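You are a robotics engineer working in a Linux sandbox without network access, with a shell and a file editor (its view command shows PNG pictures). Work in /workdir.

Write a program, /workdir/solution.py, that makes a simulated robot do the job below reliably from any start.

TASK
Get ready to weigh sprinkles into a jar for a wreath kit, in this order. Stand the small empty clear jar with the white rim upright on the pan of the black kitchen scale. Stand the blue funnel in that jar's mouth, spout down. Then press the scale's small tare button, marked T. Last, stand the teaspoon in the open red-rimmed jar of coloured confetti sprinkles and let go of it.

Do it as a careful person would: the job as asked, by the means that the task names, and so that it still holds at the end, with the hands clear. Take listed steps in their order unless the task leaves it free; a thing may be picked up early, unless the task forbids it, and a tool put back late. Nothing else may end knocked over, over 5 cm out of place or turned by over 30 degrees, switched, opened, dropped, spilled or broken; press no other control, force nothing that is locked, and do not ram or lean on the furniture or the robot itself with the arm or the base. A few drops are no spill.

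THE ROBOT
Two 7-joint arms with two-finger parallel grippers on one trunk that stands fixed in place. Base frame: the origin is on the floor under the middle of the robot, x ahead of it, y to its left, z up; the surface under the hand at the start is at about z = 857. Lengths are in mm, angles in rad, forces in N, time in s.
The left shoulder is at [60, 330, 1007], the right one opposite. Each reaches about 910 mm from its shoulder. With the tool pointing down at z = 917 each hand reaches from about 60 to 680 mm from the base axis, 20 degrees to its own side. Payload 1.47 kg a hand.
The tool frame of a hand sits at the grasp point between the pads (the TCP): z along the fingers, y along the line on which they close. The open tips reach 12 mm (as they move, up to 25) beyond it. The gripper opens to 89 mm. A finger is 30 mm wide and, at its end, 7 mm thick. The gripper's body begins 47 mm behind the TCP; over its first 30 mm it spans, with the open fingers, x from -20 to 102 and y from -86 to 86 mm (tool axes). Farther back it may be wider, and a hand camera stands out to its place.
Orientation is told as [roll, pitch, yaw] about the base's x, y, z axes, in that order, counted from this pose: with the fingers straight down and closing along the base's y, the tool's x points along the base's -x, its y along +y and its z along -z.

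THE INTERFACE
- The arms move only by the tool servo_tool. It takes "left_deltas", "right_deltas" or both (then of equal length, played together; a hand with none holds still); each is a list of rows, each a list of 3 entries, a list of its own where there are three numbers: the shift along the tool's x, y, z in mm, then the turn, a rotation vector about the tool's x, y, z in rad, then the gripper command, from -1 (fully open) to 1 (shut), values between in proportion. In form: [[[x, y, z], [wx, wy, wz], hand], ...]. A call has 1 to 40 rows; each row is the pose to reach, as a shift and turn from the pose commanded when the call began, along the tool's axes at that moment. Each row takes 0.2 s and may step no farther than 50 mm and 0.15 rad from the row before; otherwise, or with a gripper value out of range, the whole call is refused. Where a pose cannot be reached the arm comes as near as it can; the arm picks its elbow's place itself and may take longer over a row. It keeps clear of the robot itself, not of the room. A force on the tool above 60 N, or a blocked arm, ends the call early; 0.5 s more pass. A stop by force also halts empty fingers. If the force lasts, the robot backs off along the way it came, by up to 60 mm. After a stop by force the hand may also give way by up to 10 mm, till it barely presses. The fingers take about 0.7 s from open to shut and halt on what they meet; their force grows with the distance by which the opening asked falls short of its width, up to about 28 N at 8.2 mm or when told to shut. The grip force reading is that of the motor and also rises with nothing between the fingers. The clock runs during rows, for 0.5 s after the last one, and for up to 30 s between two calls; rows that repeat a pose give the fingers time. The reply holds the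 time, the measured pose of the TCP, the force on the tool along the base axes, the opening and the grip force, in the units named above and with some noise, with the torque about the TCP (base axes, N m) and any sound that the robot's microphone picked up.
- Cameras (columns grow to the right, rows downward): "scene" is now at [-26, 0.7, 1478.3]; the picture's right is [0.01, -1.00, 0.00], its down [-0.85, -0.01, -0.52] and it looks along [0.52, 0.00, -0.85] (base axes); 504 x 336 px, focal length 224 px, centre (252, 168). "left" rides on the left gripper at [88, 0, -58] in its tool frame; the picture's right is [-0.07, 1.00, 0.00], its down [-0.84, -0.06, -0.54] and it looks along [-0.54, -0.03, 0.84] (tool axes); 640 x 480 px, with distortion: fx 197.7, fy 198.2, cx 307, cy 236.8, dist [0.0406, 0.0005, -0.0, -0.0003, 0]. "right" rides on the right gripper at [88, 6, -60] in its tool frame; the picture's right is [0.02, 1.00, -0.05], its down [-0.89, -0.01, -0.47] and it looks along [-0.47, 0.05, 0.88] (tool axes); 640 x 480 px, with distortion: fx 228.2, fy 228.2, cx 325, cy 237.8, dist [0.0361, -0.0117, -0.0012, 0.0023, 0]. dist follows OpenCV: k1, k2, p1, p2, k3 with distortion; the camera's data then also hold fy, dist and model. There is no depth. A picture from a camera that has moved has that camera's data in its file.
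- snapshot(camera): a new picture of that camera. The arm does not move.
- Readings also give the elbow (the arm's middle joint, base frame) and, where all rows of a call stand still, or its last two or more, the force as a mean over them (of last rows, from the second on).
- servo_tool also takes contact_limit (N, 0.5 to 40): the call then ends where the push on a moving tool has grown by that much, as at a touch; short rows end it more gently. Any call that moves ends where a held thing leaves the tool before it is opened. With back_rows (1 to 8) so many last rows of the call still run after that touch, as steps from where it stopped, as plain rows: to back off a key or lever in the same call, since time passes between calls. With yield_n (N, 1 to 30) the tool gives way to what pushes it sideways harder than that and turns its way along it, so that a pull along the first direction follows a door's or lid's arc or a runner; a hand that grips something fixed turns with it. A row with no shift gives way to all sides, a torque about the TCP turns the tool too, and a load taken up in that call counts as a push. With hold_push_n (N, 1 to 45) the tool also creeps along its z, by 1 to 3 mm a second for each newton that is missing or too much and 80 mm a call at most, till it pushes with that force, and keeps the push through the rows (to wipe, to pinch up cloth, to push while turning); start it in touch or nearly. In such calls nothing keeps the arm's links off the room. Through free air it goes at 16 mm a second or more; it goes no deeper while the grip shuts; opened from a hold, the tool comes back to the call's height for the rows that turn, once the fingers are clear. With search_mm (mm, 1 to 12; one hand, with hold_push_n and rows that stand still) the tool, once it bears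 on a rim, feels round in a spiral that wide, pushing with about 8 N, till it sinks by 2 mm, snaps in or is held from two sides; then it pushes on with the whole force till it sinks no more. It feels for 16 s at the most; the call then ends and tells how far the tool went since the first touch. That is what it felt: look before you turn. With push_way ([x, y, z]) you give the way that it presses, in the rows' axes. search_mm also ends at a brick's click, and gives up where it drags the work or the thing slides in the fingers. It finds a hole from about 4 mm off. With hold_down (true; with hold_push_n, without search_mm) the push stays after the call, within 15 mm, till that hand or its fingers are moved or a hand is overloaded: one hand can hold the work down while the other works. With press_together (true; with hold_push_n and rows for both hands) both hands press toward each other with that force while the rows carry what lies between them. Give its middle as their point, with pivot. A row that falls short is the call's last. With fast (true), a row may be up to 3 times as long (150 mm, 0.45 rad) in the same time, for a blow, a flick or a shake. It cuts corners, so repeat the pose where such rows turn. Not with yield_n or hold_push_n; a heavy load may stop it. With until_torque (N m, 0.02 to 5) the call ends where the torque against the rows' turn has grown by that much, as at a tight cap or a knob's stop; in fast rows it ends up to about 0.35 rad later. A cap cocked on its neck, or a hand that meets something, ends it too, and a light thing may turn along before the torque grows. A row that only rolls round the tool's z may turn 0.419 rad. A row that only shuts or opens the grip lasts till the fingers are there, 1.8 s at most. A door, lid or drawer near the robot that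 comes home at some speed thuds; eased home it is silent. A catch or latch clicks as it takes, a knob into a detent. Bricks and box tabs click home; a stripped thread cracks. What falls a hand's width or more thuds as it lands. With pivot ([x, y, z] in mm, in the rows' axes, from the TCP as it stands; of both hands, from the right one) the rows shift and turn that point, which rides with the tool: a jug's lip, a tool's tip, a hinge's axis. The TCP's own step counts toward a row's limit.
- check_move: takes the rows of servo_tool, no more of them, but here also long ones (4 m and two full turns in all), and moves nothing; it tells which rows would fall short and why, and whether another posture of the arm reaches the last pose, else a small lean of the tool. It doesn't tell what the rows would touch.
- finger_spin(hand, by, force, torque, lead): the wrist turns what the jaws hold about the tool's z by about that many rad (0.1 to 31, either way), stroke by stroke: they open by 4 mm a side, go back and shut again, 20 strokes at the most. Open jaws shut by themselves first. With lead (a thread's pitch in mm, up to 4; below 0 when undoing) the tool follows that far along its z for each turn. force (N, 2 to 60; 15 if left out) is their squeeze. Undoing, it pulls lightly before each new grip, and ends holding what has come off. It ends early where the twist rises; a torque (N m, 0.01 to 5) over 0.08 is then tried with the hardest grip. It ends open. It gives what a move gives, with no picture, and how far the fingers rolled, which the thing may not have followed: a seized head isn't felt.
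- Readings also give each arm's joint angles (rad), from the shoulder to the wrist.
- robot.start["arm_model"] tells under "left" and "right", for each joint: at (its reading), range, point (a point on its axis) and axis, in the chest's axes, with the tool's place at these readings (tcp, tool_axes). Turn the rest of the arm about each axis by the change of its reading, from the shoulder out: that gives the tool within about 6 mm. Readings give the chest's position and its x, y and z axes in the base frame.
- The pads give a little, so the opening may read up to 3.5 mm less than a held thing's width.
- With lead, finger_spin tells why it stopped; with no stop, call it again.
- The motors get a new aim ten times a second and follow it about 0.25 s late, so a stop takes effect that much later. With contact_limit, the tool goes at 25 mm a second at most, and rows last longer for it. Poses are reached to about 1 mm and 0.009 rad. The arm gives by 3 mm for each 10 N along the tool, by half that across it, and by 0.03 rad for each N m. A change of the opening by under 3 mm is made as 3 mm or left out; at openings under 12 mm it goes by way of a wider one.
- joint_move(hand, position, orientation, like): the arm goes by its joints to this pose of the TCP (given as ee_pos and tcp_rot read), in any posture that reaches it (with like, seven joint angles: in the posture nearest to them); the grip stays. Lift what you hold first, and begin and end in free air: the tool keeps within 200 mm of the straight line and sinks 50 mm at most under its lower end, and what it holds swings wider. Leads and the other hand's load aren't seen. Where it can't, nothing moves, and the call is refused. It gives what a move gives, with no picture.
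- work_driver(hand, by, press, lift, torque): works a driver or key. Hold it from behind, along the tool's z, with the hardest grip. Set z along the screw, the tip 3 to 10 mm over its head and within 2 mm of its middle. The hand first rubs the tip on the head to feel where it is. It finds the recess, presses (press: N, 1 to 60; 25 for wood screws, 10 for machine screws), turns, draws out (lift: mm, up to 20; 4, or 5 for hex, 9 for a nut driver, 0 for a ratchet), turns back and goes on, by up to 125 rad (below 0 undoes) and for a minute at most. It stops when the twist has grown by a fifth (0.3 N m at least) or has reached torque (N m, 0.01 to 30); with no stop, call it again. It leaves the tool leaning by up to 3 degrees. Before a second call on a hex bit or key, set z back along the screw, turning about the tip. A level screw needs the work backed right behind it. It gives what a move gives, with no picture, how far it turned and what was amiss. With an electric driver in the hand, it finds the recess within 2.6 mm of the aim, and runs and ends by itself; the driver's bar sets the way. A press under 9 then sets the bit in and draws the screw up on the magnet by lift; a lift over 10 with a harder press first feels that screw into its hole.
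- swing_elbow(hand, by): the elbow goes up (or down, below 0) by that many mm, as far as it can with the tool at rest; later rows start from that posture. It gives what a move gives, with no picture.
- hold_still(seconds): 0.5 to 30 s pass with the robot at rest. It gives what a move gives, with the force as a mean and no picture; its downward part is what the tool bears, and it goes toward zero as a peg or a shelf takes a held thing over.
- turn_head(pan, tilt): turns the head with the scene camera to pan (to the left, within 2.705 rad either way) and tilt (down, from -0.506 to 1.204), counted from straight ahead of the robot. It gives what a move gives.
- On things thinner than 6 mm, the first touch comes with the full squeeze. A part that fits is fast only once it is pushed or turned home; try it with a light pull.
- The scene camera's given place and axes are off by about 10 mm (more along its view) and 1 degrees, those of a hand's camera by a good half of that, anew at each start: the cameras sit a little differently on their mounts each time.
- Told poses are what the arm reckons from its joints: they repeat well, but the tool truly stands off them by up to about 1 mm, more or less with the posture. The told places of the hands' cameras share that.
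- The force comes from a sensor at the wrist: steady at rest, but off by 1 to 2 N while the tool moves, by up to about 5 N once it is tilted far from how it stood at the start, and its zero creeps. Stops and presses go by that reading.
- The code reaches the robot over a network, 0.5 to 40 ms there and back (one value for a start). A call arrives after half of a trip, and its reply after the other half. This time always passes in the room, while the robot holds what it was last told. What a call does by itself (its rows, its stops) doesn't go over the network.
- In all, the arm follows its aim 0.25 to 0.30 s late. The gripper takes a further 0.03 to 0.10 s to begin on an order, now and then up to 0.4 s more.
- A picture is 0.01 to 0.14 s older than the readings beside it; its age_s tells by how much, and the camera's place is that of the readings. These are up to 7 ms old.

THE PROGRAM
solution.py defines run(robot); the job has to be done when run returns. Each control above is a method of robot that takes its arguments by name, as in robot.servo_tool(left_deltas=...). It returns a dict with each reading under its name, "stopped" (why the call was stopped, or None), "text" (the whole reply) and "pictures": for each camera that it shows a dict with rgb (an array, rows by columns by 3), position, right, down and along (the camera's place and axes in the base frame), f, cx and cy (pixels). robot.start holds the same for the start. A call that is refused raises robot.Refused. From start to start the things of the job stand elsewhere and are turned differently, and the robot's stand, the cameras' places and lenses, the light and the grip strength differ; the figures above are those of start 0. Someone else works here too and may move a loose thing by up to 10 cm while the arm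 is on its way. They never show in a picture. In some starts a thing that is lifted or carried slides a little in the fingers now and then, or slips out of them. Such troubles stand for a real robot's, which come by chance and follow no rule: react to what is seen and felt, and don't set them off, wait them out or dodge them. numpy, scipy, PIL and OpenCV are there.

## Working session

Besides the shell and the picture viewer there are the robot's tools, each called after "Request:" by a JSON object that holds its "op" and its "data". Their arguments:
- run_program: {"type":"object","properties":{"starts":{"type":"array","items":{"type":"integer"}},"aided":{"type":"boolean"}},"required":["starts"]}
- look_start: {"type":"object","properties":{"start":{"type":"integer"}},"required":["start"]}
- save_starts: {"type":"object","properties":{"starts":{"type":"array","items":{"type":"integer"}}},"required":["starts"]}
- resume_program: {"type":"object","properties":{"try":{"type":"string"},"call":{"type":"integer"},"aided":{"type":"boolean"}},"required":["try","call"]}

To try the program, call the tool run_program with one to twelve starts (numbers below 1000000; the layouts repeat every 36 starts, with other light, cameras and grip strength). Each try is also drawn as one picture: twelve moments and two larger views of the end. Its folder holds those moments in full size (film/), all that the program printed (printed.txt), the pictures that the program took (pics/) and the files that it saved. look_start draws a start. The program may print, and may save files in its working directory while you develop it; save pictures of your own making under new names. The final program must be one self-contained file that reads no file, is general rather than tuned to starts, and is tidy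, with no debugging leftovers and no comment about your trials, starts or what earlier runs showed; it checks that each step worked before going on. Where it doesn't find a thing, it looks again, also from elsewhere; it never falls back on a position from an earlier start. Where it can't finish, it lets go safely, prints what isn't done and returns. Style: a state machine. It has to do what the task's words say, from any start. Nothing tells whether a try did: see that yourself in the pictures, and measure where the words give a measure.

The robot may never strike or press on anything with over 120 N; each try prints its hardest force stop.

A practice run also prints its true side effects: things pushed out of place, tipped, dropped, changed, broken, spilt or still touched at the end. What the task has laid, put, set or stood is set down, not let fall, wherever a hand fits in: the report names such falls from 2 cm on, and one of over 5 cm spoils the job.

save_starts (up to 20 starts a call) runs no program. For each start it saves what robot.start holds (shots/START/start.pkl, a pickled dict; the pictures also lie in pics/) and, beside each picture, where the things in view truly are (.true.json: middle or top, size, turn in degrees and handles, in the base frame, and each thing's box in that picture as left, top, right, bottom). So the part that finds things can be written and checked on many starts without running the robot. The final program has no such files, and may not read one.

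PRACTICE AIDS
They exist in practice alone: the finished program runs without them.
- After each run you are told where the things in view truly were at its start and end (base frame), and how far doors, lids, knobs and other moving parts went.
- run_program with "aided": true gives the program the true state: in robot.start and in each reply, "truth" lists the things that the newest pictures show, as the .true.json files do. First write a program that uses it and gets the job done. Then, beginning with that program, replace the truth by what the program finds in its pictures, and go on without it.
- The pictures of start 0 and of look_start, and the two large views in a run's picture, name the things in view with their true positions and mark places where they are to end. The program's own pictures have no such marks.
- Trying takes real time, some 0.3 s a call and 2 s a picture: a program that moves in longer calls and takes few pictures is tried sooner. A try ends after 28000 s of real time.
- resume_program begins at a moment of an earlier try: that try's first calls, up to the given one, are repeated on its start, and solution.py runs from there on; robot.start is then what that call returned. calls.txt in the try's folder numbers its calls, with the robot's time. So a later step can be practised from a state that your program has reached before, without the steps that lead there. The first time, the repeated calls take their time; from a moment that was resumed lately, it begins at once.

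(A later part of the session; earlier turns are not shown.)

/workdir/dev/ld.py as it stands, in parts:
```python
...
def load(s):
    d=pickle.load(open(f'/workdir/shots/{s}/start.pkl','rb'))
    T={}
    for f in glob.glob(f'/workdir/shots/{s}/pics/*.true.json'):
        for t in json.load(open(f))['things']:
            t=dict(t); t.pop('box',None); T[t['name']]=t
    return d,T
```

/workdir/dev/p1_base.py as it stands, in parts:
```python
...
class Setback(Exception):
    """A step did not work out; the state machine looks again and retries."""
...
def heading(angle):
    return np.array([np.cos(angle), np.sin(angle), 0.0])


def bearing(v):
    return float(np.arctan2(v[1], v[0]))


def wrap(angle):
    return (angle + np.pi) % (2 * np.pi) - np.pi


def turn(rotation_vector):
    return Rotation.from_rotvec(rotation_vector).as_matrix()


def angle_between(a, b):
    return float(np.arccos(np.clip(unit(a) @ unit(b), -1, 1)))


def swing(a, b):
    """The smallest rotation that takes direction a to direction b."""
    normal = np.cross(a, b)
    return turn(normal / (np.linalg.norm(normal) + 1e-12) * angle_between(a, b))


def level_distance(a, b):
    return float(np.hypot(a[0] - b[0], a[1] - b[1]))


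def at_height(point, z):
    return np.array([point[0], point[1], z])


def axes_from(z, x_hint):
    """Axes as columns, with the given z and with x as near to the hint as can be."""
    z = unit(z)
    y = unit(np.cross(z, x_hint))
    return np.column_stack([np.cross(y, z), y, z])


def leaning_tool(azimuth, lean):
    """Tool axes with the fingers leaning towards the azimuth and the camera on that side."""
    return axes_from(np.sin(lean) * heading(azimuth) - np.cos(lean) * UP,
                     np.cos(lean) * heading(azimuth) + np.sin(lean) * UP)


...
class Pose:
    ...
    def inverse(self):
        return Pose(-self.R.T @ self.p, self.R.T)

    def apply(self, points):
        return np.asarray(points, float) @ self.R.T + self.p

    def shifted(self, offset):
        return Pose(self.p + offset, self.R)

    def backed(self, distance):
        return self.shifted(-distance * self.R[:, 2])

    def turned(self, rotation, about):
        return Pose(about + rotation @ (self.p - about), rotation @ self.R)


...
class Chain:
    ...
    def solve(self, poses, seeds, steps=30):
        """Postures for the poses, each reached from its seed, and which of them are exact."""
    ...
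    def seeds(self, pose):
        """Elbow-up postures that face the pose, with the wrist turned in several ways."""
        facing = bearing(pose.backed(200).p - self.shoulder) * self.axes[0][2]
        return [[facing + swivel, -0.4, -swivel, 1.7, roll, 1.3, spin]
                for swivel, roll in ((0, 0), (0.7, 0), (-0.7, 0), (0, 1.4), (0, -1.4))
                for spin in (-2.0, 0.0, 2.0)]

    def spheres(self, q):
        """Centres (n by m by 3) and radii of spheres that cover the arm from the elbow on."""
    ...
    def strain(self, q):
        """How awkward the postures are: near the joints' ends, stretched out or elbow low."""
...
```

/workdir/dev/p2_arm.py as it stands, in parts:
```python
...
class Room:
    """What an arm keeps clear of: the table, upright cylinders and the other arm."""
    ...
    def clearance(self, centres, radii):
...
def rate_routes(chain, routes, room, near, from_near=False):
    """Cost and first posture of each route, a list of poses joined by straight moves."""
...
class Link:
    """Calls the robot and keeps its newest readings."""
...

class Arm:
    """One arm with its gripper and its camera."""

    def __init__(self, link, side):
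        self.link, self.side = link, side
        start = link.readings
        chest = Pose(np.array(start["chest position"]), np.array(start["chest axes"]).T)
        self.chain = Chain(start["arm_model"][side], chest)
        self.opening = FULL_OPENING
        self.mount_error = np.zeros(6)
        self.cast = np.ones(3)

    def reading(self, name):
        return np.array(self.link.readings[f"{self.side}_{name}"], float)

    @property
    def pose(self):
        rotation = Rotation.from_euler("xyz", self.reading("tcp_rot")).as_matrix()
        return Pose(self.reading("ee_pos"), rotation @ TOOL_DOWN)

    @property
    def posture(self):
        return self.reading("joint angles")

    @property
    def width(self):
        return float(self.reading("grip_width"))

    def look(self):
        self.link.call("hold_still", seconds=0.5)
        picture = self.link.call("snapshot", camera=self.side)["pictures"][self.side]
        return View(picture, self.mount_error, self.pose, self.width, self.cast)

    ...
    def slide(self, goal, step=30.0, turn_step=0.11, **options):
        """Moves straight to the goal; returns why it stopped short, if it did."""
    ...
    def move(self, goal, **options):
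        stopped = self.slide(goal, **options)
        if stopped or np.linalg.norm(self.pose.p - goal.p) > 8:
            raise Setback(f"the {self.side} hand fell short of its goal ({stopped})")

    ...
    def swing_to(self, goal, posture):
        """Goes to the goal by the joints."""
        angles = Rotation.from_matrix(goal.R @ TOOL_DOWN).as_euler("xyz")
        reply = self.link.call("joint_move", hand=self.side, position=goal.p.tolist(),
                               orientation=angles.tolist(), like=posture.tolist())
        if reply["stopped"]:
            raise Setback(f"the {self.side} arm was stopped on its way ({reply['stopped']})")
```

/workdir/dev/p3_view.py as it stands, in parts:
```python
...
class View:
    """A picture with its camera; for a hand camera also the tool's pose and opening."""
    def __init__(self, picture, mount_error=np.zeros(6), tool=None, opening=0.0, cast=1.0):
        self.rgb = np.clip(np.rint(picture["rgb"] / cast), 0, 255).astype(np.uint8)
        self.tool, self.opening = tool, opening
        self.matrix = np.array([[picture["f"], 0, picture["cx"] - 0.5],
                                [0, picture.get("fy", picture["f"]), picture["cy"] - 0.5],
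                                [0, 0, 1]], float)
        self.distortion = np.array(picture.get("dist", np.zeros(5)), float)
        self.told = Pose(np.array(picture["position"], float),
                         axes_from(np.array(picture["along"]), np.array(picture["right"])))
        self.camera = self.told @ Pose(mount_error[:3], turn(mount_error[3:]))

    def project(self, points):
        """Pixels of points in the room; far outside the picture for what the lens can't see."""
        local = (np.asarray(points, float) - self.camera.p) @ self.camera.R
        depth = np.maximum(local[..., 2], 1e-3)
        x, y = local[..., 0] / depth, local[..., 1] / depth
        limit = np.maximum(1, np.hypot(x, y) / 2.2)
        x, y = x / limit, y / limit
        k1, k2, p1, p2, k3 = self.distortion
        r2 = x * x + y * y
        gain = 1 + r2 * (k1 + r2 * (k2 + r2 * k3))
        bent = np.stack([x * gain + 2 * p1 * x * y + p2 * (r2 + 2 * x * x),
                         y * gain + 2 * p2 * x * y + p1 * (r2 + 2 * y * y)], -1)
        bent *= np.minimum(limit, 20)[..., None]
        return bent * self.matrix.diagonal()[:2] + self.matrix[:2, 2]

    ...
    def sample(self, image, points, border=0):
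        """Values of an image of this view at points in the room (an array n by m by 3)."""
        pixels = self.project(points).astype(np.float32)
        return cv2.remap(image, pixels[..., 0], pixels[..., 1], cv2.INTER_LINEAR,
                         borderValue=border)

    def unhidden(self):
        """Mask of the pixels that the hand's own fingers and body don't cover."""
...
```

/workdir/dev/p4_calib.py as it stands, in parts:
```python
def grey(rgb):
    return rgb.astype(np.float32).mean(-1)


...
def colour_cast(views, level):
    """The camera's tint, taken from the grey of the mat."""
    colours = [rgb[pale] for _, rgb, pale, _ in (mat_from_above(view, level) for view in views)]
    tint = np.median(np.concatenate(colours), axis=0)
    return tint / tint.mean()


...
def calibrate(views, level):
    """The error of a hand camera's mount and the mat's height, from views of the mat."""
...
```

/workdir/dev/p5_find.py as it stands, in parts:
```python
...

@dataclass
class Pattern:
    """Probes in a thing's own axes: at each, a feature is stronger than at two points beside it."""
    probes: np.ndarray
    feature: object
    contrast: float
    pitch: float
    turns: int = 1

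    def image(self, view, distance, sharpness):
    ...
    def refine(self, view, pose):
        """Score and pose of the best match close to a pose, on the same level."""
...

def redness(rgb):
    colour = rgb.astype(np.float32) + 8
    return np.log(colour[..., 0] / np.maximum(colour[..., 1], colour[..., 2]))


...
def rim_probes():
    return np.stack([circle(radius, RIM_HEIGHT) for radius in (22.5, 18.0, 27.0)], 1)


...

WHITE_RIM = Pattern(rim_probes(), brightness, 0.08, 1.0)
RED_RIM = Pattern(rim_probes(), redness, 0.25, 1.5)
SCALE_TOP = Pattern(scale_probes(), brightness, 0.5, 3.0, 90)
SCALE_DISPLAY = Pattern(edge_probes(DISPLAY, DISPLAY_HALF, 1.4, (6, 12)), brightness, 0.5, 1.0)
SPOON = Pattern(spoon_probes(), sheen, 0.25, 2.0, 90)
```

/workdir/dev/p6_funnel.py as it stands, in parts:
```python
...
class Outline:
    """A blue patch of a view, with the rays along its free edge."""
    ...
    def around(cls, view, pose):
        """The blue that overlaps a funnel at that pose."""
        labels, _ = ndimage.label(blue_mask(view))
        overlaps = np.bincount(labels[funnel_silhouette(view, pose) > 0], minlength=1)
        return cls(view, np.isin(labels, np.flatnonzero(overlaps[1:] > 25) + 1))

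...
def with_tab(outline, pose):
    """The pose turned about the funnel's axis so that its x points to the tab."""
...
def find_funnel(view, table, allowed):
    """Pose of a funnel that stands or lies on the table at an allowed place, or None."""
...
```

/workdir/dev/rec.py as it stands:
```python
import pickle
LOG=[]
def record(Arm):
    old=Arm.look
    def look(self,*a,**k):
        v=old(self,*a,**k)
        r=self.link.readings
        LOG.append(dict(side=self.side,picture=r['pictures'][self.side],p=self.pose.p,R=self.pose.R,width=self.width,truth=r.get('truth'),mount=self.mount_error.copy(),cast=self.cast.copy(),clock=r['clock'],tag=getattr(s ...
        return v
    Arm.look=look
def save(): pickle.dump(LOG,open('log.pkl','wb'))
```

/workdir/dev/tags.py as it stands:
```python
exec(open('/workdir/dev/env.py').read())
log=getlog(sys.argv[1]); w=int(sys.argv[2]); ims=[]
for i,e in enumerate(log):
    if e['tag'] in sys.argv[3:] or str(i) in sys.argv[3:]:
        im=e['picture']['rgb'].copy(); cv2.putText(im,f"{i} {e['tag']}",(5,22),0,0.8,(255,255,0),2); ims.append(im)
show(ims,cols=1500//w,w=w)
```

```bash
cd /workdir; python3 - <<'E'
s=open('/workdir/dev/p5_find.py').read()
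s=s.replace('''def redness(rgb):''','''def whiteness(rgb):
    return np.log(rgb[..., 1:].astype(np.float32).mean(-1) + 8) - 2 * np.maximum(redness(rgb), 0.2)


def redness(rgb):''').replace("Pattern(rim_probes(), brightness","Pattern(rim_probes(), whiteness")
s+='''

def display_reads_zero(view, scale):
    """Whether the display holds a single hollow digit before its unit; None if it is hidden."""
    x, y = np.meshgrid(np.arange(-27, 27.1, 0.5), np.arange(-9, 9.1, 0.5))
    points = scale.apply(DISPLAY + np.dstack([x, y, 0 * x]))
    shade = view.sample(grey(view.rgb), points)
    ink = 1 - shade / np.percentile(shade, 80)
    if view.sample(view.unhidden(), points).min() < 255 or (ink > 0.3).mean() > 0.45:
        return None
    columns = np.sort(ink, axis=0)[-6:].mean(0)
    written = x[0][columns > 0.55 * columns.max()]
    return bool(written.max() - written.min() < 34)
'''
open('/workdir/dev/p5_find.py','w').write(s)
s=open('/workdir/dev/p2_arm.py').read()
s=s.replace('''class Arm:''','''@dataclass
class Load:
    """A held thing: its pose in the tool's axes, and a tool pose at which it rests safely."""
    name: str
    grasp: Pose
    rest: Pose


class Arm:''').replace("        self.cast = np.ones(3)\n","        self.cast = np.ones(3)\n        self.load = None\n")
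s=s.replace('''    def look(self):''','''    @property
    def empty(self):
        return self.width < 2.5

    def look(self):''')
open('/workdir/dev/p2_arm.py','w').write(s)
E
cat > dev/p7_bench.py <<'E'


# ---------------------------------------------------------------- moving and looking about

@dataclass
class Option:
    """One way to do a step: an arm, the poses it goes through, and how much it is disliked."""
    arm: Arm
    route: list
    penalty: float = 0.0
    posture: np.ndarray = None


def in_work_area(point):
    return 120 < point[0] < 860 and abs(point[1]) < 640


def viewpoint(target, azimuth, lean, distance):
    """The tool pose from which the hand camera faces the target."""
    axes = leaning_tool(azimuth, lean)
    sight = np.array([88.0, 0.0, -58.0]) + distance * np.array([-0.5, 0.0, 0.866])
    return Pose(target - axes @ sight, axes)


class Bench:
    """Both arms and what is known of the table and the things on it."""

    # Patterns to search and to refine with, height of the thing's origin, least score.
    LOOKS = {"jar": (WHITE_RIM, WHITE_RIM, MAT_THICKNESS, 0.55),
             "sprinkles": (RED_RIM, RED_RIM, 0.0, 0.5),
             "scale": (SCALE_TOP, SCALE_DISPLAY, MAT_THICKNESS + SCALE_HEIGHT, 0.72),
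             "spoon": (SPOON, SPOON, 0.0, 0.8)}
    SEARCH_SPOTS = ((340, 60), (340, 340), (600, 280), (620, 0), (600, -260), (330, -330))

    def __init__(self, robot):
        self.link = Link(robot)
        self.left, self.right = self.arms = [Arm(self.link, side) for side in ("left", "right")]
        self.table = 857.0
        self.things = {}
        self.parking = {}
        for arm in self.arms:
            spot = np.array([350, np.sign(arm.chain.shoulder[1]) * 510, self.table + 300])
            pose = Pose(spot, leaning_tool(0, 5 * DEG))
            posture = arm.chain.solve([pose], arm.chain.seeds(pose)[1:2])[0][0]
            self.parking[arm] = Option(arm, [pose], posture=posture)

    def other(self, arm):
        return self.right if arm is self.left else self.left

    def posts(self, *ignored):
        """Cylinders round the things that stand up from the table."""
        shapes = {"jar": [([0, 0, 30], 30, 30)], "sprinkles": [([0, 0, 30], 28, 30)],
                  "funnel": [([8, 0, 0], 68, 20), ([0, 0, 30], 40, 25), (FUNNEL_TIP, 20, 0)],
                  "spoon": [([-70, 0, 0], 15, 5), ([40, 0, 0], 20, 15)],
                  "scale": [([0, 0, 0], 125, 3)]}
        held = [arm.load.name for arm in self.arms if arm.load]
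        return [(pose.apply(point), radius, pose.apply(point)[2] + rise - self.table)
                for name, pose in self.things.items() if name not in (*ignored, *held)
                for point, radius, rise in shapes[name]]

    def room(self, arm, *ignored):
        parked = self.parking[self.other(arm)]
        centres, radii = parked.arm.chain.spheres(parked.posture[None])
        return Room(self.table, self.posts(*ignored), centres[0], radii)

    def rate(self, options, *ignored, from_here=False):
        """The cost of each option; each is also given the posture to begin it in."""
        costs = np.full(len(options), np.inf)
        for arm in self.arms:
            own = [k for k, option in enumerate(options) if option.arm is arm]
            if own:
                costs[own], postures = rate_routes(arm.chain, [options[k].route for k in own],
                                                   self.room(arm, *ignored), arm.posture, from_here)
                for k, posture in zip(own, postures):
                    options[k].posture = posture
        return costs + [option.penalty for option in options]

    def choose(self, options, *ignored, from_here=False):
        costs = self.rate(options, *ignored, from_here=from_here)
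        if not np.isfinite(costs).any():
            raise Setback("no clear way to do the step is in reach")
        return options[int(np.argmin(costs))]

    def overhead(self, arm, pose, posture):
        """A pose and posture over the given ones, high enough to swing about in."""
        height = max(pose.p[2], self.table + (270 if arm.load else 225))
        inward = heading(bearing(arm.chain.shoulder - pose.p))
        poses = [Pose(at_height(pose.p, height) + pull * inward, pose.R)
                 for pull in (0, 30, 60, 100, 150)]
        postures, exact = arm.chain.solve(poses, [posture] * len(poses))
        best = np.argmin(arm.chain.strain(postures) + 1e3 * ~exact + np.arange(len(poses)))
        return poses[best], postures[best]

    def rise(self, arm):
        pose, _ = self.overhead(arm, arm.pose, arm.posture)
        if pose.p[2] > arm.pose.p[2] + 5:
            arm.move(pose)

    def go_to(self, option):
        """Brings the option's arm to the start of its route, straight if that is close by."""
        arm, goal = option.arm, option.route[0]
        line = np.linspace(arm.pose.p, goal.p, 10)
        if (np.abs(option.posture - arm.posture).max() < 0.5
                and self.room(arm).clearance(line, 30.0) > 0):
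            arm.move(goal)
            return
        self.rise(arm)
        pose, posture = self.overhead(arm, goal, option.posture)
        arm.swing_to(pose, posture)
        if np.linalg.norm(pose.p - goal.p) > 2:
            arm.move(goal)

    def park(self, arm):
        if np.linalg.norm(arm.pose.p - self.parking[arm].route[0].p) > 20:
            self.go_to(self.parking[arm])

    def begin(self, options, *ignored):
        """Picks the best option, parks the other arm and goes to the start of the route."""
        option = self.choose(options, *ignored)
        self.park(self.other(option.arm))
        self.go_to(option)
        return option

    def carry_height(self, start, end, radius, *ignored):
        """The level that clears all things beside the straight way from start to end."""
        line = np.linspace(start, end, 25)
        tops = [height for centre, size, height in self.posts(*ignored)
                if np.linalg.norm((line - centre)[:, :2], axis=1).min() < size + radius]
        return self.table + max([0, *tops]) + 22

    def on_pan(self, point, margin=0.0):
        if "scale" not in self.things:
            return False
        offset = self.things["scale"].inverse().apply(point) - PAN
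        return bool((np.abs(offset[:2]) < PAN_HALF - margin).all())

    def look_down(self, target, distance, sideways=0.0):
        """A picture of the target from above, taken by a free hand."""
        options = [Option(arm, [viewpoint(target, bearing(target - arm.chain.shoulder) + sideways
                                          + skew * DEG, lean * DEG, distance)],
                          abs(lean - 25) / 60 + abs(skew) / 100
                          + level_distance(arm.pose.p, target) / 1000)
                   for arm in self.arms if not arm.load
                   for lean in (-10, 10, 25, 45) for skew in (-40, 0, 40)]
        arm = self.begin(options).arm
        if arm.opening < FULL_OPENING:
            arm.grip(FULL_OPENING)
        return arm.look()

    def sight(self, name, view, near=None, reach=130.0):
        """How surely the view shows the thing (0 if not at all), and its pose."""
        centre, reach = (view.camera.p, 300.0) if near is None else (near, reach)
        if name == "funnel":
            pose = find_funnel(view, self.table, in_work_area)
            return (0.0, None) if pose is None else (1.0, pose)
        rough, fine, height, least = self.LOOKS[name]
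        score, pose = rough.search(view, at_height(centre, self.table + height), reach)
        if name == "jar" and "scale" in self.things:
            scale = self.things["scale"]
            raised_score, raised = rough.search(view, scale.p, 120.0)
            if raised_score > score - 0.15 and self.on_pan(raised.p, -15):
                score, pose = raised_score, raised
        fine_score, pose = fine.refine(view, pose)
        score = (score + fine_score) / 2
        return (score, pose) if score > least and in_work_area(pose.p) else (0.0, None)

    def update(self, name, view, reach=130.0):
        """Finds the thing near where it was; returns how far it is from there, or infinity."""
        before = self.things[name]
        score, pose = self.sight(name, view, before.p, reach)
        if not score:
            return np.inf
        self.things[name] = pose
        ends = [[0, 0, 0]] if name in ("jar", "sprinkles") else (
            [[0, 0, 0], FUNNEL_TIP] if name == "funnel" else [[-60, 0, 0], [60, 0, 0]])
        return float(np.linalg.norm(pose.apply(ends) - before.apply(ends), axis=1).max())

    def search(self, name, near=None):
        """Looks for the thing where it was last, then all over the table."""
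        self.things.pop(name, None)
        spots = [at_height(spot, self.table) for spot in self.SEARCH_SPOTS]
        if near is not None:
            spots = sorted([at_height(near, self.table), *spots],
                           key=lambda spot: level_distance(spot, near))
        looks = [(spots[0], 290, 0.0), (spots[0], 260, 60 * DEG)]
        looks += [(spot, 330, sideways) for sideways in (0.0, -60 * DEG) for spot in spots]
        for look in looks:
            score, pose = self.sight(name, self.look_down(*look))
            if score:
                self.things[name] = pose
                return
        raise Setback(f"the {name} is nowhere to be seen")

    def pose_of(self, name):
        if name not in self.things:
            self.search(name)
        return self.things[name]

    def close_in(self, name, options_for):
        """Goes before the thing, again and again until a look shows it where it was thought."""
        for _ in range(4):
            option = self.begin(options_for(self.pose_of(name)), name)
            before = self.things[name]
            moved = self.update(name, option.arm.look())
            if moved < 10:
                return option, before
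            if moved == np.inf:
                self.search(name, before.p)
        raise Setback(f"the {name} does not stay where it is seen")
E
cat > dev/p8_job.py <<'E'


# ---------------------------------------------------------------- the job

class State(enum.Enum):
    SURVEY = enum.auto()
    TAKE_JAR = enum.auto()
    PLACE_JAR = enum.auto()
    TAKE_FUNNEL = enum.auto()
    HAND_OVER = enum.auto()
    PLACE_FUNNEL = enum.auto()
    TARE = enum.auto()
    TAKE_SPOON = enum.auto()
    PLACE_SPOON = enum.auto()
    REVIEW = enum.auto()
    RECOVER = enum.auto()
    GIVE_UP = enum.auto()
    END = enum.auto()


STEPS = {"jar": "stand the empty jar on the scale",
         "funnel": "stand the funnel in the jar",
         "tare": "press the tare button",
         "spoon": "stand the teaspoon in the sprinkles"}
MOST_SETBACKS = 14
FINGER_TIP = np.array([0.0, 0.0, 25.0])
FINGER_EDGE = np.array([-13.0, 0.0, 25.0])
JAR_SPOT = np.array([-4.0, 26.0, 0.0])
SPOON_TIP = np.array([70.0, 0.0, 7.0])


def rim_pinch(funnel, angle, camera_side):
    """The tool pose that pinches the funnel's wall, at an angle from its tab."""
    outward, slope = heading(angle), FUNNEL_FLARE - 5 * DEG
    inward = np.cos(slope) * UP - np.sin(slope) * outward
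    return funnel @ Pose(54.5 * outward + 6 * UP,
                         axes_from(inward, camera_side * np.cross(UP, outward)))


def top_of_rim(funnel):
    """The angle of the rim's highest place that is clear of the tab."""
    angle = bearing(funnel.R.T @ UP)
    return np.copysign(max(abs(angle), 38 * DEG), angle)


class Job:
    """Each state is a method that does and checks one step and returns the next state."""

    def __init__(self, robot):
        self.bench = Bench(robot)
        self.done = set()
        self.setbacks = 0

    def run(self):
        state = State.SURVEY
        while state is not State.END:
            try:
                state = getattr(self, state.name.lower())()
            except Setback as setback:
                print(f"{state.name}: {setback}")
                self.setbacks += 1
                state = State.END
        
    def holder(self):
        return next((arm for arm in self.bench.arms if arm.load), None)

    def next_step(self):
        starts = {"jar": State.TAKE_JAR, "funnel": State.TAKE_FUNNEL, "tare": State.TARE,
                  "spoon": State.TAKE_SPOON}
        return next((starts[step] for step in STEPS if step not in self.done), State.REVIEW)

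    def seize(self, arm, name, widths):
        """Shuts the fingers and checks that what they hold is as wide as it should be."""
        arm.grip(0.0, rows=5)
        if not widths[0] < arm.width < widths[1]:
            raise Setback(f"the fingers shut to {arm.width:.0f} mm, which is not the {name}")
        arm.load = Load(name, arm.pose.inverse() @ self.bench.things[name], arm.pose)

    def release(self, arm, opening, retreat):
        self.bench.things[arm.load.name] = arm.pose @ arm.load.grasp
        arm.load = None
        arm.grip(opening, rows=7)
        arm.move(arm.pose.backed(retreat), step=8)

    @staticmethod
    def feel_way(arm, goal, what):
        if arm.slide(goal, step=5, contact_limit=5):
            raise Setback(f"the {arm.side} hand met something on its way to {what}")

    def survey(self):
        """Calibrates both hand cameras on the cutting mat and finds the things."""
        bench, views, levels = self.bench, [], []
        for arm in reversed(bench.arms):
            side = np.sign(arm.chain.shoulder[1])

            def look(x, y, azimuth, lean, distance):
                target = np.array([x, side * y, bench.table])
                pose = viewpoint(target, side * azimuth * DEG, lean * DEG, distance)
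                bench.begin([Option(arm, [pose])])
                return arm.look()

            arm.mount_error, arm.cast = np.zeros(6), np.ones(3)
            own = [look(590, 150, -15, 28, 330), look(560, side * 75, -80, 10, 300),
                   look(580, side * 75, -25, 50, 290), look(560, side * 75, 60, 5, 300)]
            arm.mount_error, level = calibrate(own, bench.table)
            arm.cast = colour_cast(own, level)
            levels.append(level)
            views += [view.corrected(arm.mount_error, arm.cast) for view in own]
            views += [look(340, 20, -45, 15, 330), look(330, 320, 0, 0, 360)]
        bench.table = float(np.mean(levels)) - MAT_THICKNESS
        for name in ("scale", "jar", "funnel", "sprinkles", "spoon"):
            sightings = [(*bench.sight(name, view), view.camera.p) for view in views]
            ranked = [(score - level_distance(pose.p, camera) / 1500, pose)
                      for score, pose, camera in sightings if score]
            if ranked:
                bench.things[name] = max(ranked, key=lambda entry: entry[0])[1]
        return self.next_step()

    def take_jar(self):
        bench = self.bench
        spot = bench.pose_of("scale").apply(JAR_SPOT)

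        def options(jar):
            found = []
            for arm, lean, skew in itertools.product(bench.arms, (15, 24, 32, 40), (-35, 0, 35)):
                grip, put = (Pose(foot + 34 * UP, leaning_tool(
                    bearing(foot - arm.chain.shoulder) + angle * DEG, lean * DEG))
                    for foot, angle in ((jar.p, skew), (spot, 0)))
                route = [grip.backed(95), grip, grip.shifted(40 * UP), put.shifted(22 * UP), put]
                found.append(Option(arm, route, abs(skew) / 100 + abs(lean - 32) / 30
                                    + level_distance(arm.pose.p, jar.p) / 1000))
            return found

        option, seen = bench.close_in("jar", options)
        arm = option.arm
        if arm.opening < FULL_OPENING:
            arm.grip(FULL_OPENING)
        self.feel_way(arm, option.route[1].shifted(bench.things["jar"].p - seen.p), "the jar")
        self.seize(arm, "jar", (44, 56))
        return State.PLACE_JAR

    def place_jar(self):
        bench, arm = self.bench, self.holder()
        for _ in range(4):
            spot, foot = bench.pose_of("scale").apply(JAR_SPOT), (arm.pose @ arm.load.grasp).p
            height = max(foot[2], bench.carry_height(foot, spot, 60))
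            lifted = arm.pose.shifted((height - foot[2]) * UP)
            options = []
            for skew in range(-60, 61, 20):
                yaw = bearing(spot - arm.chain.shoulder) + skew * DEG - bearing(lifted.R[:, 2])
                put = arm.pose.turned(turn(yaw * UP), foot).shifted(spot - foot)
                route = [arm.pose, lifted, put.shifted((height - spot[2]) * UP), put]
                options.append(Option(arm, route, abs(skew) / 100))
            _, lifted, hover, put = bench.choose(options, from_here=True).route
            arm.move(lifted, step=12)
            arm.move(hover, step=20)
            moved = bench.update("scale", arm.look())
            if moved < 8 or moved == np.inf:
                break
        if not arm.slide(put.shifted(-12 * UP), step=2, contact_limit=3) or arm.empty:
            raise Setback("the jar did not come to rest on the pan")
        self.release(arm, 82, 100)
        view = arm.look()
        bench.update("scale", view)
        if bench.update("jar", view) > 20 or not bench.on_pan(bench.things["jar"].p, JAR_RADIUS):
            raise Setback("the jar is not seen standing on the pan")
        self.done.add("jar")
        return self.next_step()

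    def take_funnel(self):
        bench = self.bench

        def options(funnel):
            found = []
            for arm, azimuth in itertools.product(bench.arms, np.arange(-180, 180, 20) * DEG):
                grip = Pose(funnel.apply([0, 0, 106]), leaning_tool(azimuth, 42 * DEG))
                away = bearing(arm.chain.shoulder - bench.other(arm).chain.shoulder)
                found.append(Option(arm, [grip.backed(80), grip, grip.shifted(50 * UP)],
                                    0.2 * wrap(azimuth - away) ** 2 + 2 * (arm is bench.left)))
            return found

        option, seen = bench.close_in("funnel", options)
        arm = option.arm
        arm.opening = 55
        self.feel_way(arm, option.route[1].shifted(bench.things["funnel"].p - seen.p), "the spout")
        self.seize(arm, "funnel", (9, 24))
        return State.HAND_OVER

    def hand_over(self):
        """One hand offers the funnel mouth first, and the other takes it by the rim."""
        bench, giver = self.bench, self.holder()
        taker, grasp = bench.other(giver), giver.load.grasp
        away = bearing(giver.chain.shoulder - taker.chain.shoulder)
        middle = (giver.pose @ grasp).apply(FUNNEL_MIDDLE)
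        offers, takes = [], []
        for x, y, skew in itertools.product((330, 390), (120, 190, 260, 330), (-20, 0, 20)):
            spot = np.array([x, 0, 0]) + y * heading(away)
            spot[2] = max(bench.table + 110, bench.carry_height(middle, spot, 90) + 70)
            axes = leaning_tool(away + skew * DEG, -56 * DEG)
            offer = Pose(spot - axes @ grasp.apply(FUNNEL_MIDDLE), axes)
            lifted = giver.pose.shifted((spot[2] - middle[2]) * UP)
            offers.append(Option(giver, [giver.pose, lifted, offer, offer.backed(70)],
                                 level_distance(spot, middle) / 500 + spot[2] / 50))
            funnel = offer @ grasp
            pinch = max((rim_pinch(funnel, top_of_rim(funnel), side) for side in (-1, 1)),
                        key=lambda pose: pose.R[0, 0])
            takes.append(Option(taker, [pinch.backed(70), pinch]))
        costs = bench.rate(offers, from_here=True) + bench.rate(takes)
        if not np.isfinite(costs).any():
            raise Setback("there is no room to hand the funnel over")
        offer, take = offers[np.argmin(costs)], takes[np.argmin(costs)]
        giver.move(offer.route[1], step=12)
        giver.move(offer.route[2], step=20, turn_step=0.09)
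        taker.grip(45)
        bench.go_to(take)
        funnel = giver.pose @ grasp
        outlines = [Outline.around(arm.look(), funnel) for arm in (giver, taker)]
        agreement, funnel = fit_funnel(outlines, funnel)
        if agreement < 0.6 or giver.empty:
            raise Setback("the funnel is not seen in the hand that offers it")
        funnel = with_tab(outlines[0], funnel)
        giver.load.grasp = giver.pose.inverse() @ funnel
        pinch = max((rim_pinch(funnel, top_of_rim(funnel), side) for side in (-1, 1)),
                    key=lambda pose: pose.R[:, 0] @ taker.pose.R[:, 0])
        taker.move(pinch.backed(45))
        self.feel_way(taker, pinch, "the funnel's rim")
        bench.things["funnel"] = funnel
        self.seize(taker, "funnel", (2.5, 16))
        self.release(giver, 50, 70)
        bench.park(giver)
        return State.PLACE_FUNNEL

    def see_held_funnel(self, arm):
        view = arm.look()
        funnel = arm.pose @ arm.load.grasp
        agreement, funnel = fit_funnel([Outline.around(view, funnel)], funnel)
        if agreement < 0.65 or arm.empty:
            raise Setback("the funnel is not seen in the hand")
        arm.load.grasp = arm.pose.inverse() @ funnel
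        return view

    def place_funnel(self):
        bench, arm = self.bench, self.holder()

        def upright(tip_height):
            funnel = arm.pose @ arm.load.grasp
            tip = funnel.apply(FUNNEL_TIP)
            return arm.pose.turned(swing(funnel.R[:, 2], -UP), tip).shifted(
                bench.things["jar"].p + tip_height * UP - tip)

        self.see_held_funnel(arm)
        foot, middle = bench.things["jar"].p, arm.load.grasp.apply(FUNNEL_MIDDLE)
        spot = arm.pose.apply(middle)
        lifted = arm.pose.shifted(max(0, bench.carry_height(spot, spot, 100) + 95 - spot[2]) * UP)
        options = []
        for skew in range(-75, 76, 15):
            hover = upright(JAR_HEIGHT + 22)
            yaw = bearing(foot - arm.chain.shoulder) + skew * DEG - bearing(hover.R[:, 2])
            hover = hover.turned(turn(yaw * UP), foot)
            righted = hover.shifted(at_height(lifted.apply(middle) - hover.apply(middle), 0))
            options.append(Option(arm, [arm.pose, lifted, righted, hover, hover.shifted(-80 * UP)],
                                  abs(skew) / 100))
        for pose in bench.choose(options, "jar", from_here=True).route[1:4]:
            arm.move(pose, step=20, turn_step=0.09)
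        for _ in range(5):
            if bench.update("jar", self.see_held_funnel(arm)) == np.inf:
                raise Setback("the jar is not seen under the funnel")
            tip = (arm.pose @ arm.load.grasp).apply(FUNNEL_TIP)
            if level_distance(tip, bench.things["jar"].p) < 4:
                break
            arm.move(upright(JAR_HEIGHT + 22), step=8, turn_step=0.04)
        if arm.slide(upright(JAR_HEIGHT - 18), step=3, contact_limit=3):
            raise Setback("the spout met the jar's rim")
        self.see_held_funnel(arm)
        arm.move(upright(JAR_HEIGHT - 22), step=3)
        arm.slide(upright(-4), step=2, contact_limit=3)
        self.see_held_funnel(arm)
        if (arm.pose @ arm.load.grasp).apply(FUNNEL_TIP)[2] > foot[2] + 16:
            raise Setback("the spout did not go down into the jar")
        self.release(arm, 30, 70)
        if not self.funnel_in_jar(arm.look()):
            raise Setback("the funnel is not seen standing in the jar")
        self.done.add("funnel")
        return self.next_step()

    def funnel_in_jar(self, view):
        things = self.bench.things
        agreement, funnel = fit_funnel([Outline.around(view, things["funnel"])], things["funnel"],
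                                       (12.0, 0.25))
        tip = funnel.apply(FUNNEL_TIP) - things["jar"].p
        things["funnel"] = funnel
        return (agreement > 0.65 and angle_between(funnel.R[:, 2], -UP) < 32 * DEG
                and np.hypot(tip[0], tip[1]) < 30 and tip[2] < 22)

    def tare(self):
        bench = self.bench
        button = bench.things["scale"].apply(BUTTON)
        options = []
        for arm, azimuth, lean in itertools.product(bench.arms, range(0, 360, 20), (-8, 0, 10, 20)):
            axes = leaning_tool(azimuth * DEG, lean * DEG)
            press = Pose(button - axes @ FINGER_TIP, axes)
            options.append(Option(arm, [press.shifted(90 * UP), press], abs(lean) / 10))
        option = bench.begin(options, "scale")
        arm = option.arm
        bench.update("scale", arm.look())
        press = option.route[1].shifted(bench.things["scale"].apply(BUTTON) - button)
        arm.grip(0.0)
        arm.move(press.shifted(10 * UP), step=15)
        arm.slide(press.shifted(-10 * UP), step=1, contact_limit=8)
        arm.look()
        arm.move(press.shifted(90 * UP), step=15)
        arm.grip(FULL_OPENING)
        if not display_reads_zero(arm.look(), bench.things["scale"]):
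            print("the display does not read zero")
        self.done.add("tare")
        return self.next_step()

    def spoon_routes(self, grasp):
        """Ways down into the sprinkles, for a spoon held like that."""
        foot = self.bench.pose_of("sprinkles").p
        routes = []
        for azimuth in np.arange(0, 360, 20) * DEG:
            route = []
            for tilt, aside, height in ((8, 2, JAR_HEIGHT + 20), (8, 6, 20), (16, 2, 3)):
                axes = turn(azimuth * UP) @ turn([0, (90 - tilt) * DEG, 0])
                tip = foot + aside * heading(azimuth) + height * UP
                route.append(Pose(tip - axes @ SPOON_TIP, axes) @ grasp.inverse())
            routes.append(route)
        return routes

    def take_spoon(self):
        bench = self.bench

        def options(spoon):
            found = []
            for arm, lean in itertools.product(bench.arms, (38, 30, 22, 14)):
                axes = leaning_tool(bearing(spoon.R[:, 0]), lean * DEG)
                grip = Pose(spoon.apply([-32, 0, 0]) - axes @ FINGER_EDGE, axes)
                later = [Option(arm, route) for route in self.spoon_routes(grip.inverse() @ spoon)]
                found.append(Option(arm, [grip.shifted(80 * UP), grip],
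                                    (38 - lean) / 12 + bench.rate(later, "sprinkles", "spoon").min()))
            return found

        option, seen = bench.close_in("spoon", options)
        arm, grip = option.arm, bench.things["spoon"] @ seen.inverse() @ option.route[1]
        arm.opening = 26
        arm.move(grip.shifted(14 * UP), step=12)
        if not arm.slide(grip.shifted(-8 * UP), step=1, contact_limit=3):
            raise Setback("the fingers did not find the table beside the spoon")
        arm.look()
        arm.move(arm.pose.shifted(1.5 * UP))
        self.seize(arm, "spoon", (3, 14))
        return State.PLACE_SPOON

    def place_spoon(self):
        bench, arm = self.bench, self.holder()
        arm.move(arm.pose.shifted(60 * UP), step=10)
        arm.look()
        option = bench.begin([Option(arm, route) for route in self.spoon_routes(arm.load.grasp)],
                             "sprinkles")
        seen = bench.things["sprinkles"]
        bench.update("sprinkles", arm.look())
        hover, inside, down = (pose.shifted(bench.things["sprinkles"].p - seen.p)
                               for pose in option.route)
        arm.move(hover)
        if arm.slide(inside, step=3, contact_limit=3):
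            raise Setback("the spoon met the jar's rim")
        arm.slide(down.shifted(-5 * UP), step=1.5, contact_limit=3)
        arm.look()
        self.release(arm, 35, 60)
        arm.look()
        self.done.add("spoon")
        return self.next_step()

    def review(self):
        for arm in self.bench.arms:
            self.bench.park(arm)
        self.bench.right.look()
        return State.END


def run(robot):
    Job(robot).run()
E
python3 - <<'E'
s=open('/workdir/dev/p3_view.py').read()
s=s.replace("        self.tool, self.opening = tool, opening\n","        self.picture, self.tool, self.opening = picture, tool, opening\n")
s=s.replace('''    def project(self, points):''','''    def corrected(self, mount_error, cast):
        return View(self.picture, mount_error, self.tool, self.opening, cast)

    def project(self, points):''')
open('/workdir/dev/p3_view.py','w').write(s)
E
cat > dev/wrap.py <<'E'
# development only: logs states, stops, looks and (if aided) the truth beside the beliefs
import rec, inspect, traceback
np.set_printoptions(precision=1,suppress=True,linewidth=250)
LOGF=open('log.txt','w')
def log(*a): print(*a,file=LOGF,flush=True)
NAMES={'jar':'empty kit jar','funnel':'funnel','spoon':'teaspoon','sprinkles':'confetti sprinkles jar','scale':'kitchen scale'}
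CTR={'jar':[0,0,30],'sprinkles':[0,0,30],'funnel':[10,0,62.5],'spoon':[0,0,7.2],'scale':[0,0,-9]}
G={}
def now_truth(): return {t['name']:t for t in G['link'].readings.get('truth') or []}
def cmp(name,pose):
    t=now_truth().get(NAMES[name])
    return f"{name}@{pose.apply(CTR[name])}"+('' if not t else f" err{pose.apply(CTR[name])-t['centre']} tilt{t['tilt']}")
rec.record(Arm); _look=Arm.look
def look(self):
    self.link.tag=G['state']; v=_look(self); s=''
    rec.LOG[-1].update(things={k:(p.p,p.R) for k,p in G['job'].bench.things.items()},table=G['job'].bench.table,load=self.load and (self.load.name,self.load.grasp.p,self.load.grasp.R))
    if self.load:
        t=now_truth().get(NAMES[self.load.name]); s=cmp(self.load.name,self.pose@self.load.grasp)+(f" inhand{self.pose.inverse().apply(t['centre'])}" if t else '')
    if G['state']!='survey': log(f"   look#{len(rec.LOG)-1} {self.side[0]} {self.pose.p} w{self.width} Fz{self.reading('force')[2]}",s)
    return v
Arm.look=look
_call=Link.call
def call(self,control,**a):
    G['link']=self; r=_call(self,control,**a); G['n']=G.get('n',0)+1
    extra=[l for l in r['text'].split('\n') if 'sound' in l or 'heard' in l or 'microph' in l]
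    if r['stopped'] or extra:
        side='left' if 'left_deltas' in a or a.get('hand')=='left' else 'right'
        log(f"   stop call{G['n']} t{r['clock']} {r[side+'_ee_pos']}",(r['stopped'] or '')[:75],*extra)
    return r
Link.call=call
_upd=Bench.update
def upd(self,name,*a,**k):
    m=_upd(self,name,*a,**k); log(f"     update moved {m:.1f} score {G.get('score',0):.2f}",cmp(name,self.things[name])); return m
Bench.update=upd
_sight=Bench.sight
def sight(self,*a,**k):
    r=_sight(self,*a,**k); G['score']=r[0]; return r
Bench.sight=sight
_ff=fit_funnel
def fit_funnel(*a,**k):
    r=_ff(*a,**k)
    if inspect.stack()[1].function!='find_funnel': log(f"     fit {r[0]:.2f} tilt{angle_between(r[1].R[:,2],UP)/DEG:.1f} tip{r[1].apply(FUNNEL_TIP)}",cmp('funnel',r[1]))
    return r
_ch=Bench.choose
def choose(self,options,*a,**k):
    o=_ch(self,options,*a,**k)
    if len(options)>1: log(f"   plan {o.arm.side[0]} az{bearing(o.route[-1].R[:,2])/DEG:.0f} lean{angle_between(o.route[-1].R[:,2],-UP)/DEG:.0f} cam{bearing(o.route[-1].R[:,0])/DEG:.0f} pen{o.penalty:.1f} q{o.posture}")
    return o
Bench.choose=choose
def _state(name):
    old=getattr(Job,name)
    def f(self):
        G['state']=name; G['job']=self; G['link']=self.bench.link; log(f"{name.upper()} t{self.bench.link.readings['clock']} call{G.get('n',0)}")
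        try: r=old(self)
        except Setback as e: log('  SETBACK',e); raise
        if name=='survey': log('   table',round(self.bench.table,1),*[f"{k}{p.apply(CTR[k])}" for k,p in self.bench.things.items()])
        return r
    setattr(Job,name,f)
for _s in State:
    if hasattr(Job,_s.name.lower()): _state(_s.name.lower())
_run=run
def run(robot):
    try: _run(robot)
    finally:
        rec.save(); T={}
        for e in rec.LOG: T.update({t['name']:t for t in e['truth'] or []})
        log('END',*[f"{k}{T[n]['centre']} tilt{T[n]['tilt']}" for k,n in NAMES.items() if n in T])
E
cat > dev/devsol.py <<'E'
import sys,glob; sys.path.insert(0,'/workdir/dev')
for f in sorted(glob.glob('/workdir/dev/p[0-9]*.py'))+['/workdir/dev/wrap.py']: exec(compile(open(f).read(),f,'exec'))
E
cp dev/devsol.py solution.py
```

```text
(no output)
```

Request:
{"op": "run_program", "data": {"starts": [0], "aided": true}}

```text
start 0: the program ran to its end; ended at 254 s after 160 calls; force stops 0; side effects: none; picture: runs/005_start0/film.png
truly, at the start (base frame, mm): empty kit jar middle [646.0, 112.0, 888.0], turned 66.0 degrees; kitchen scale pan top [569.0, -99.0, 876.0], turned 109.0 degrees; funnel middle [314.0, -339.0, 919.0], turned 170.0 degrees; kitchen scale tare button middle [650.0, -14.0, 878.0], slid to -0.0 (shut 0.0, open 2.0); teaspoon middle [394.0, 26.0, 864.0], turned -4.0 degrees; confetti sprinkles jar middle [253.0, 432.0, 886.0], turned 138.0 degrees; kitchen scale middle [586.0, -93.0, 867.0], turned 109.0 degrees; cutting mat middle [755.0, 261.0, 857.0], turned -83.0 degrees
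truly, at the end (base frame, mm): empty kit jar middle [563.0, -116.0, 906.0], turned 55.0 degrees; kitchen scale pan top [569.0, -99.0, 876.0], turned 109.0 degrees; funnel middle [568.0, -105.0, 940.0], turned 69.0 degrees; teaspoon middle [229.0, 424.0, 923.0], turned 20.0 degrees; confetti sprinkles jar middle [253.0, 432.0, 886.0], turned 138.0 degrees; left mouse button middle [562.0, 596.0, 883.0], slid to -0.0 (shut 0.0, open 1.0); right mouse button middle [556.0, 623.0, 883.0], slid to -0.0 (shut 0.0, open 1.0); computer mouse middle [587.0, 616.0, 877.0], turned -77.0 degrees; wooden dowel middle [622.0, 668.0, 875.0], turned 161.0 degrees; red hat mesh square middle [656.0, -348.0, 884.0], its own corners [[520.0, -326.0, 920.0], [533.0, -405.0, 935.0], [792.0, -367.0, 937.0], [778.0, -281.0, 920.0]], 54% lying open; blue tub lid middle [483.0, 858.0, 915.0], turned -75.0 degrees
truly, parts that move: kitchen scale tare button slides from 0 (shut) to 2 (open) mm: -0 at the start, -0 to 0.9 on the way, -0 at the end; left mouse button slides from 0 (shut) to 1 (open) mm: -0 at the start, -0 to -0 on the way, -0 at the end; scroll wheel turns from 0 (shut) to 360 (open) degrees: 0 at the start, 0 to 0 on the way, 0 at the end; right mouse button slides from 0 (shut) to 1 (open) mm: -0 at the start, -0 to -0 on the way, -0 at the end; wire clip jaw turns from 0 (shut) to 30 (open) degrees: -0 at the start, -0 to -0 on the way, -0 at the end; wire clip jaw turns from 0 (shut) to 30 (open) degrees: -0 at the start, -0 to -0 on the way, -0 at the end; wire clip jaw turns from 0 (shut) to 30 (open) degrees: -0 at the start, -0 to -0 on the way, -0 at the end; wire clip jaw turns from 0 (shut) to 30 (open) degrees: -0 at the start, -0 to -0 on the way, -0 at the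 end
```

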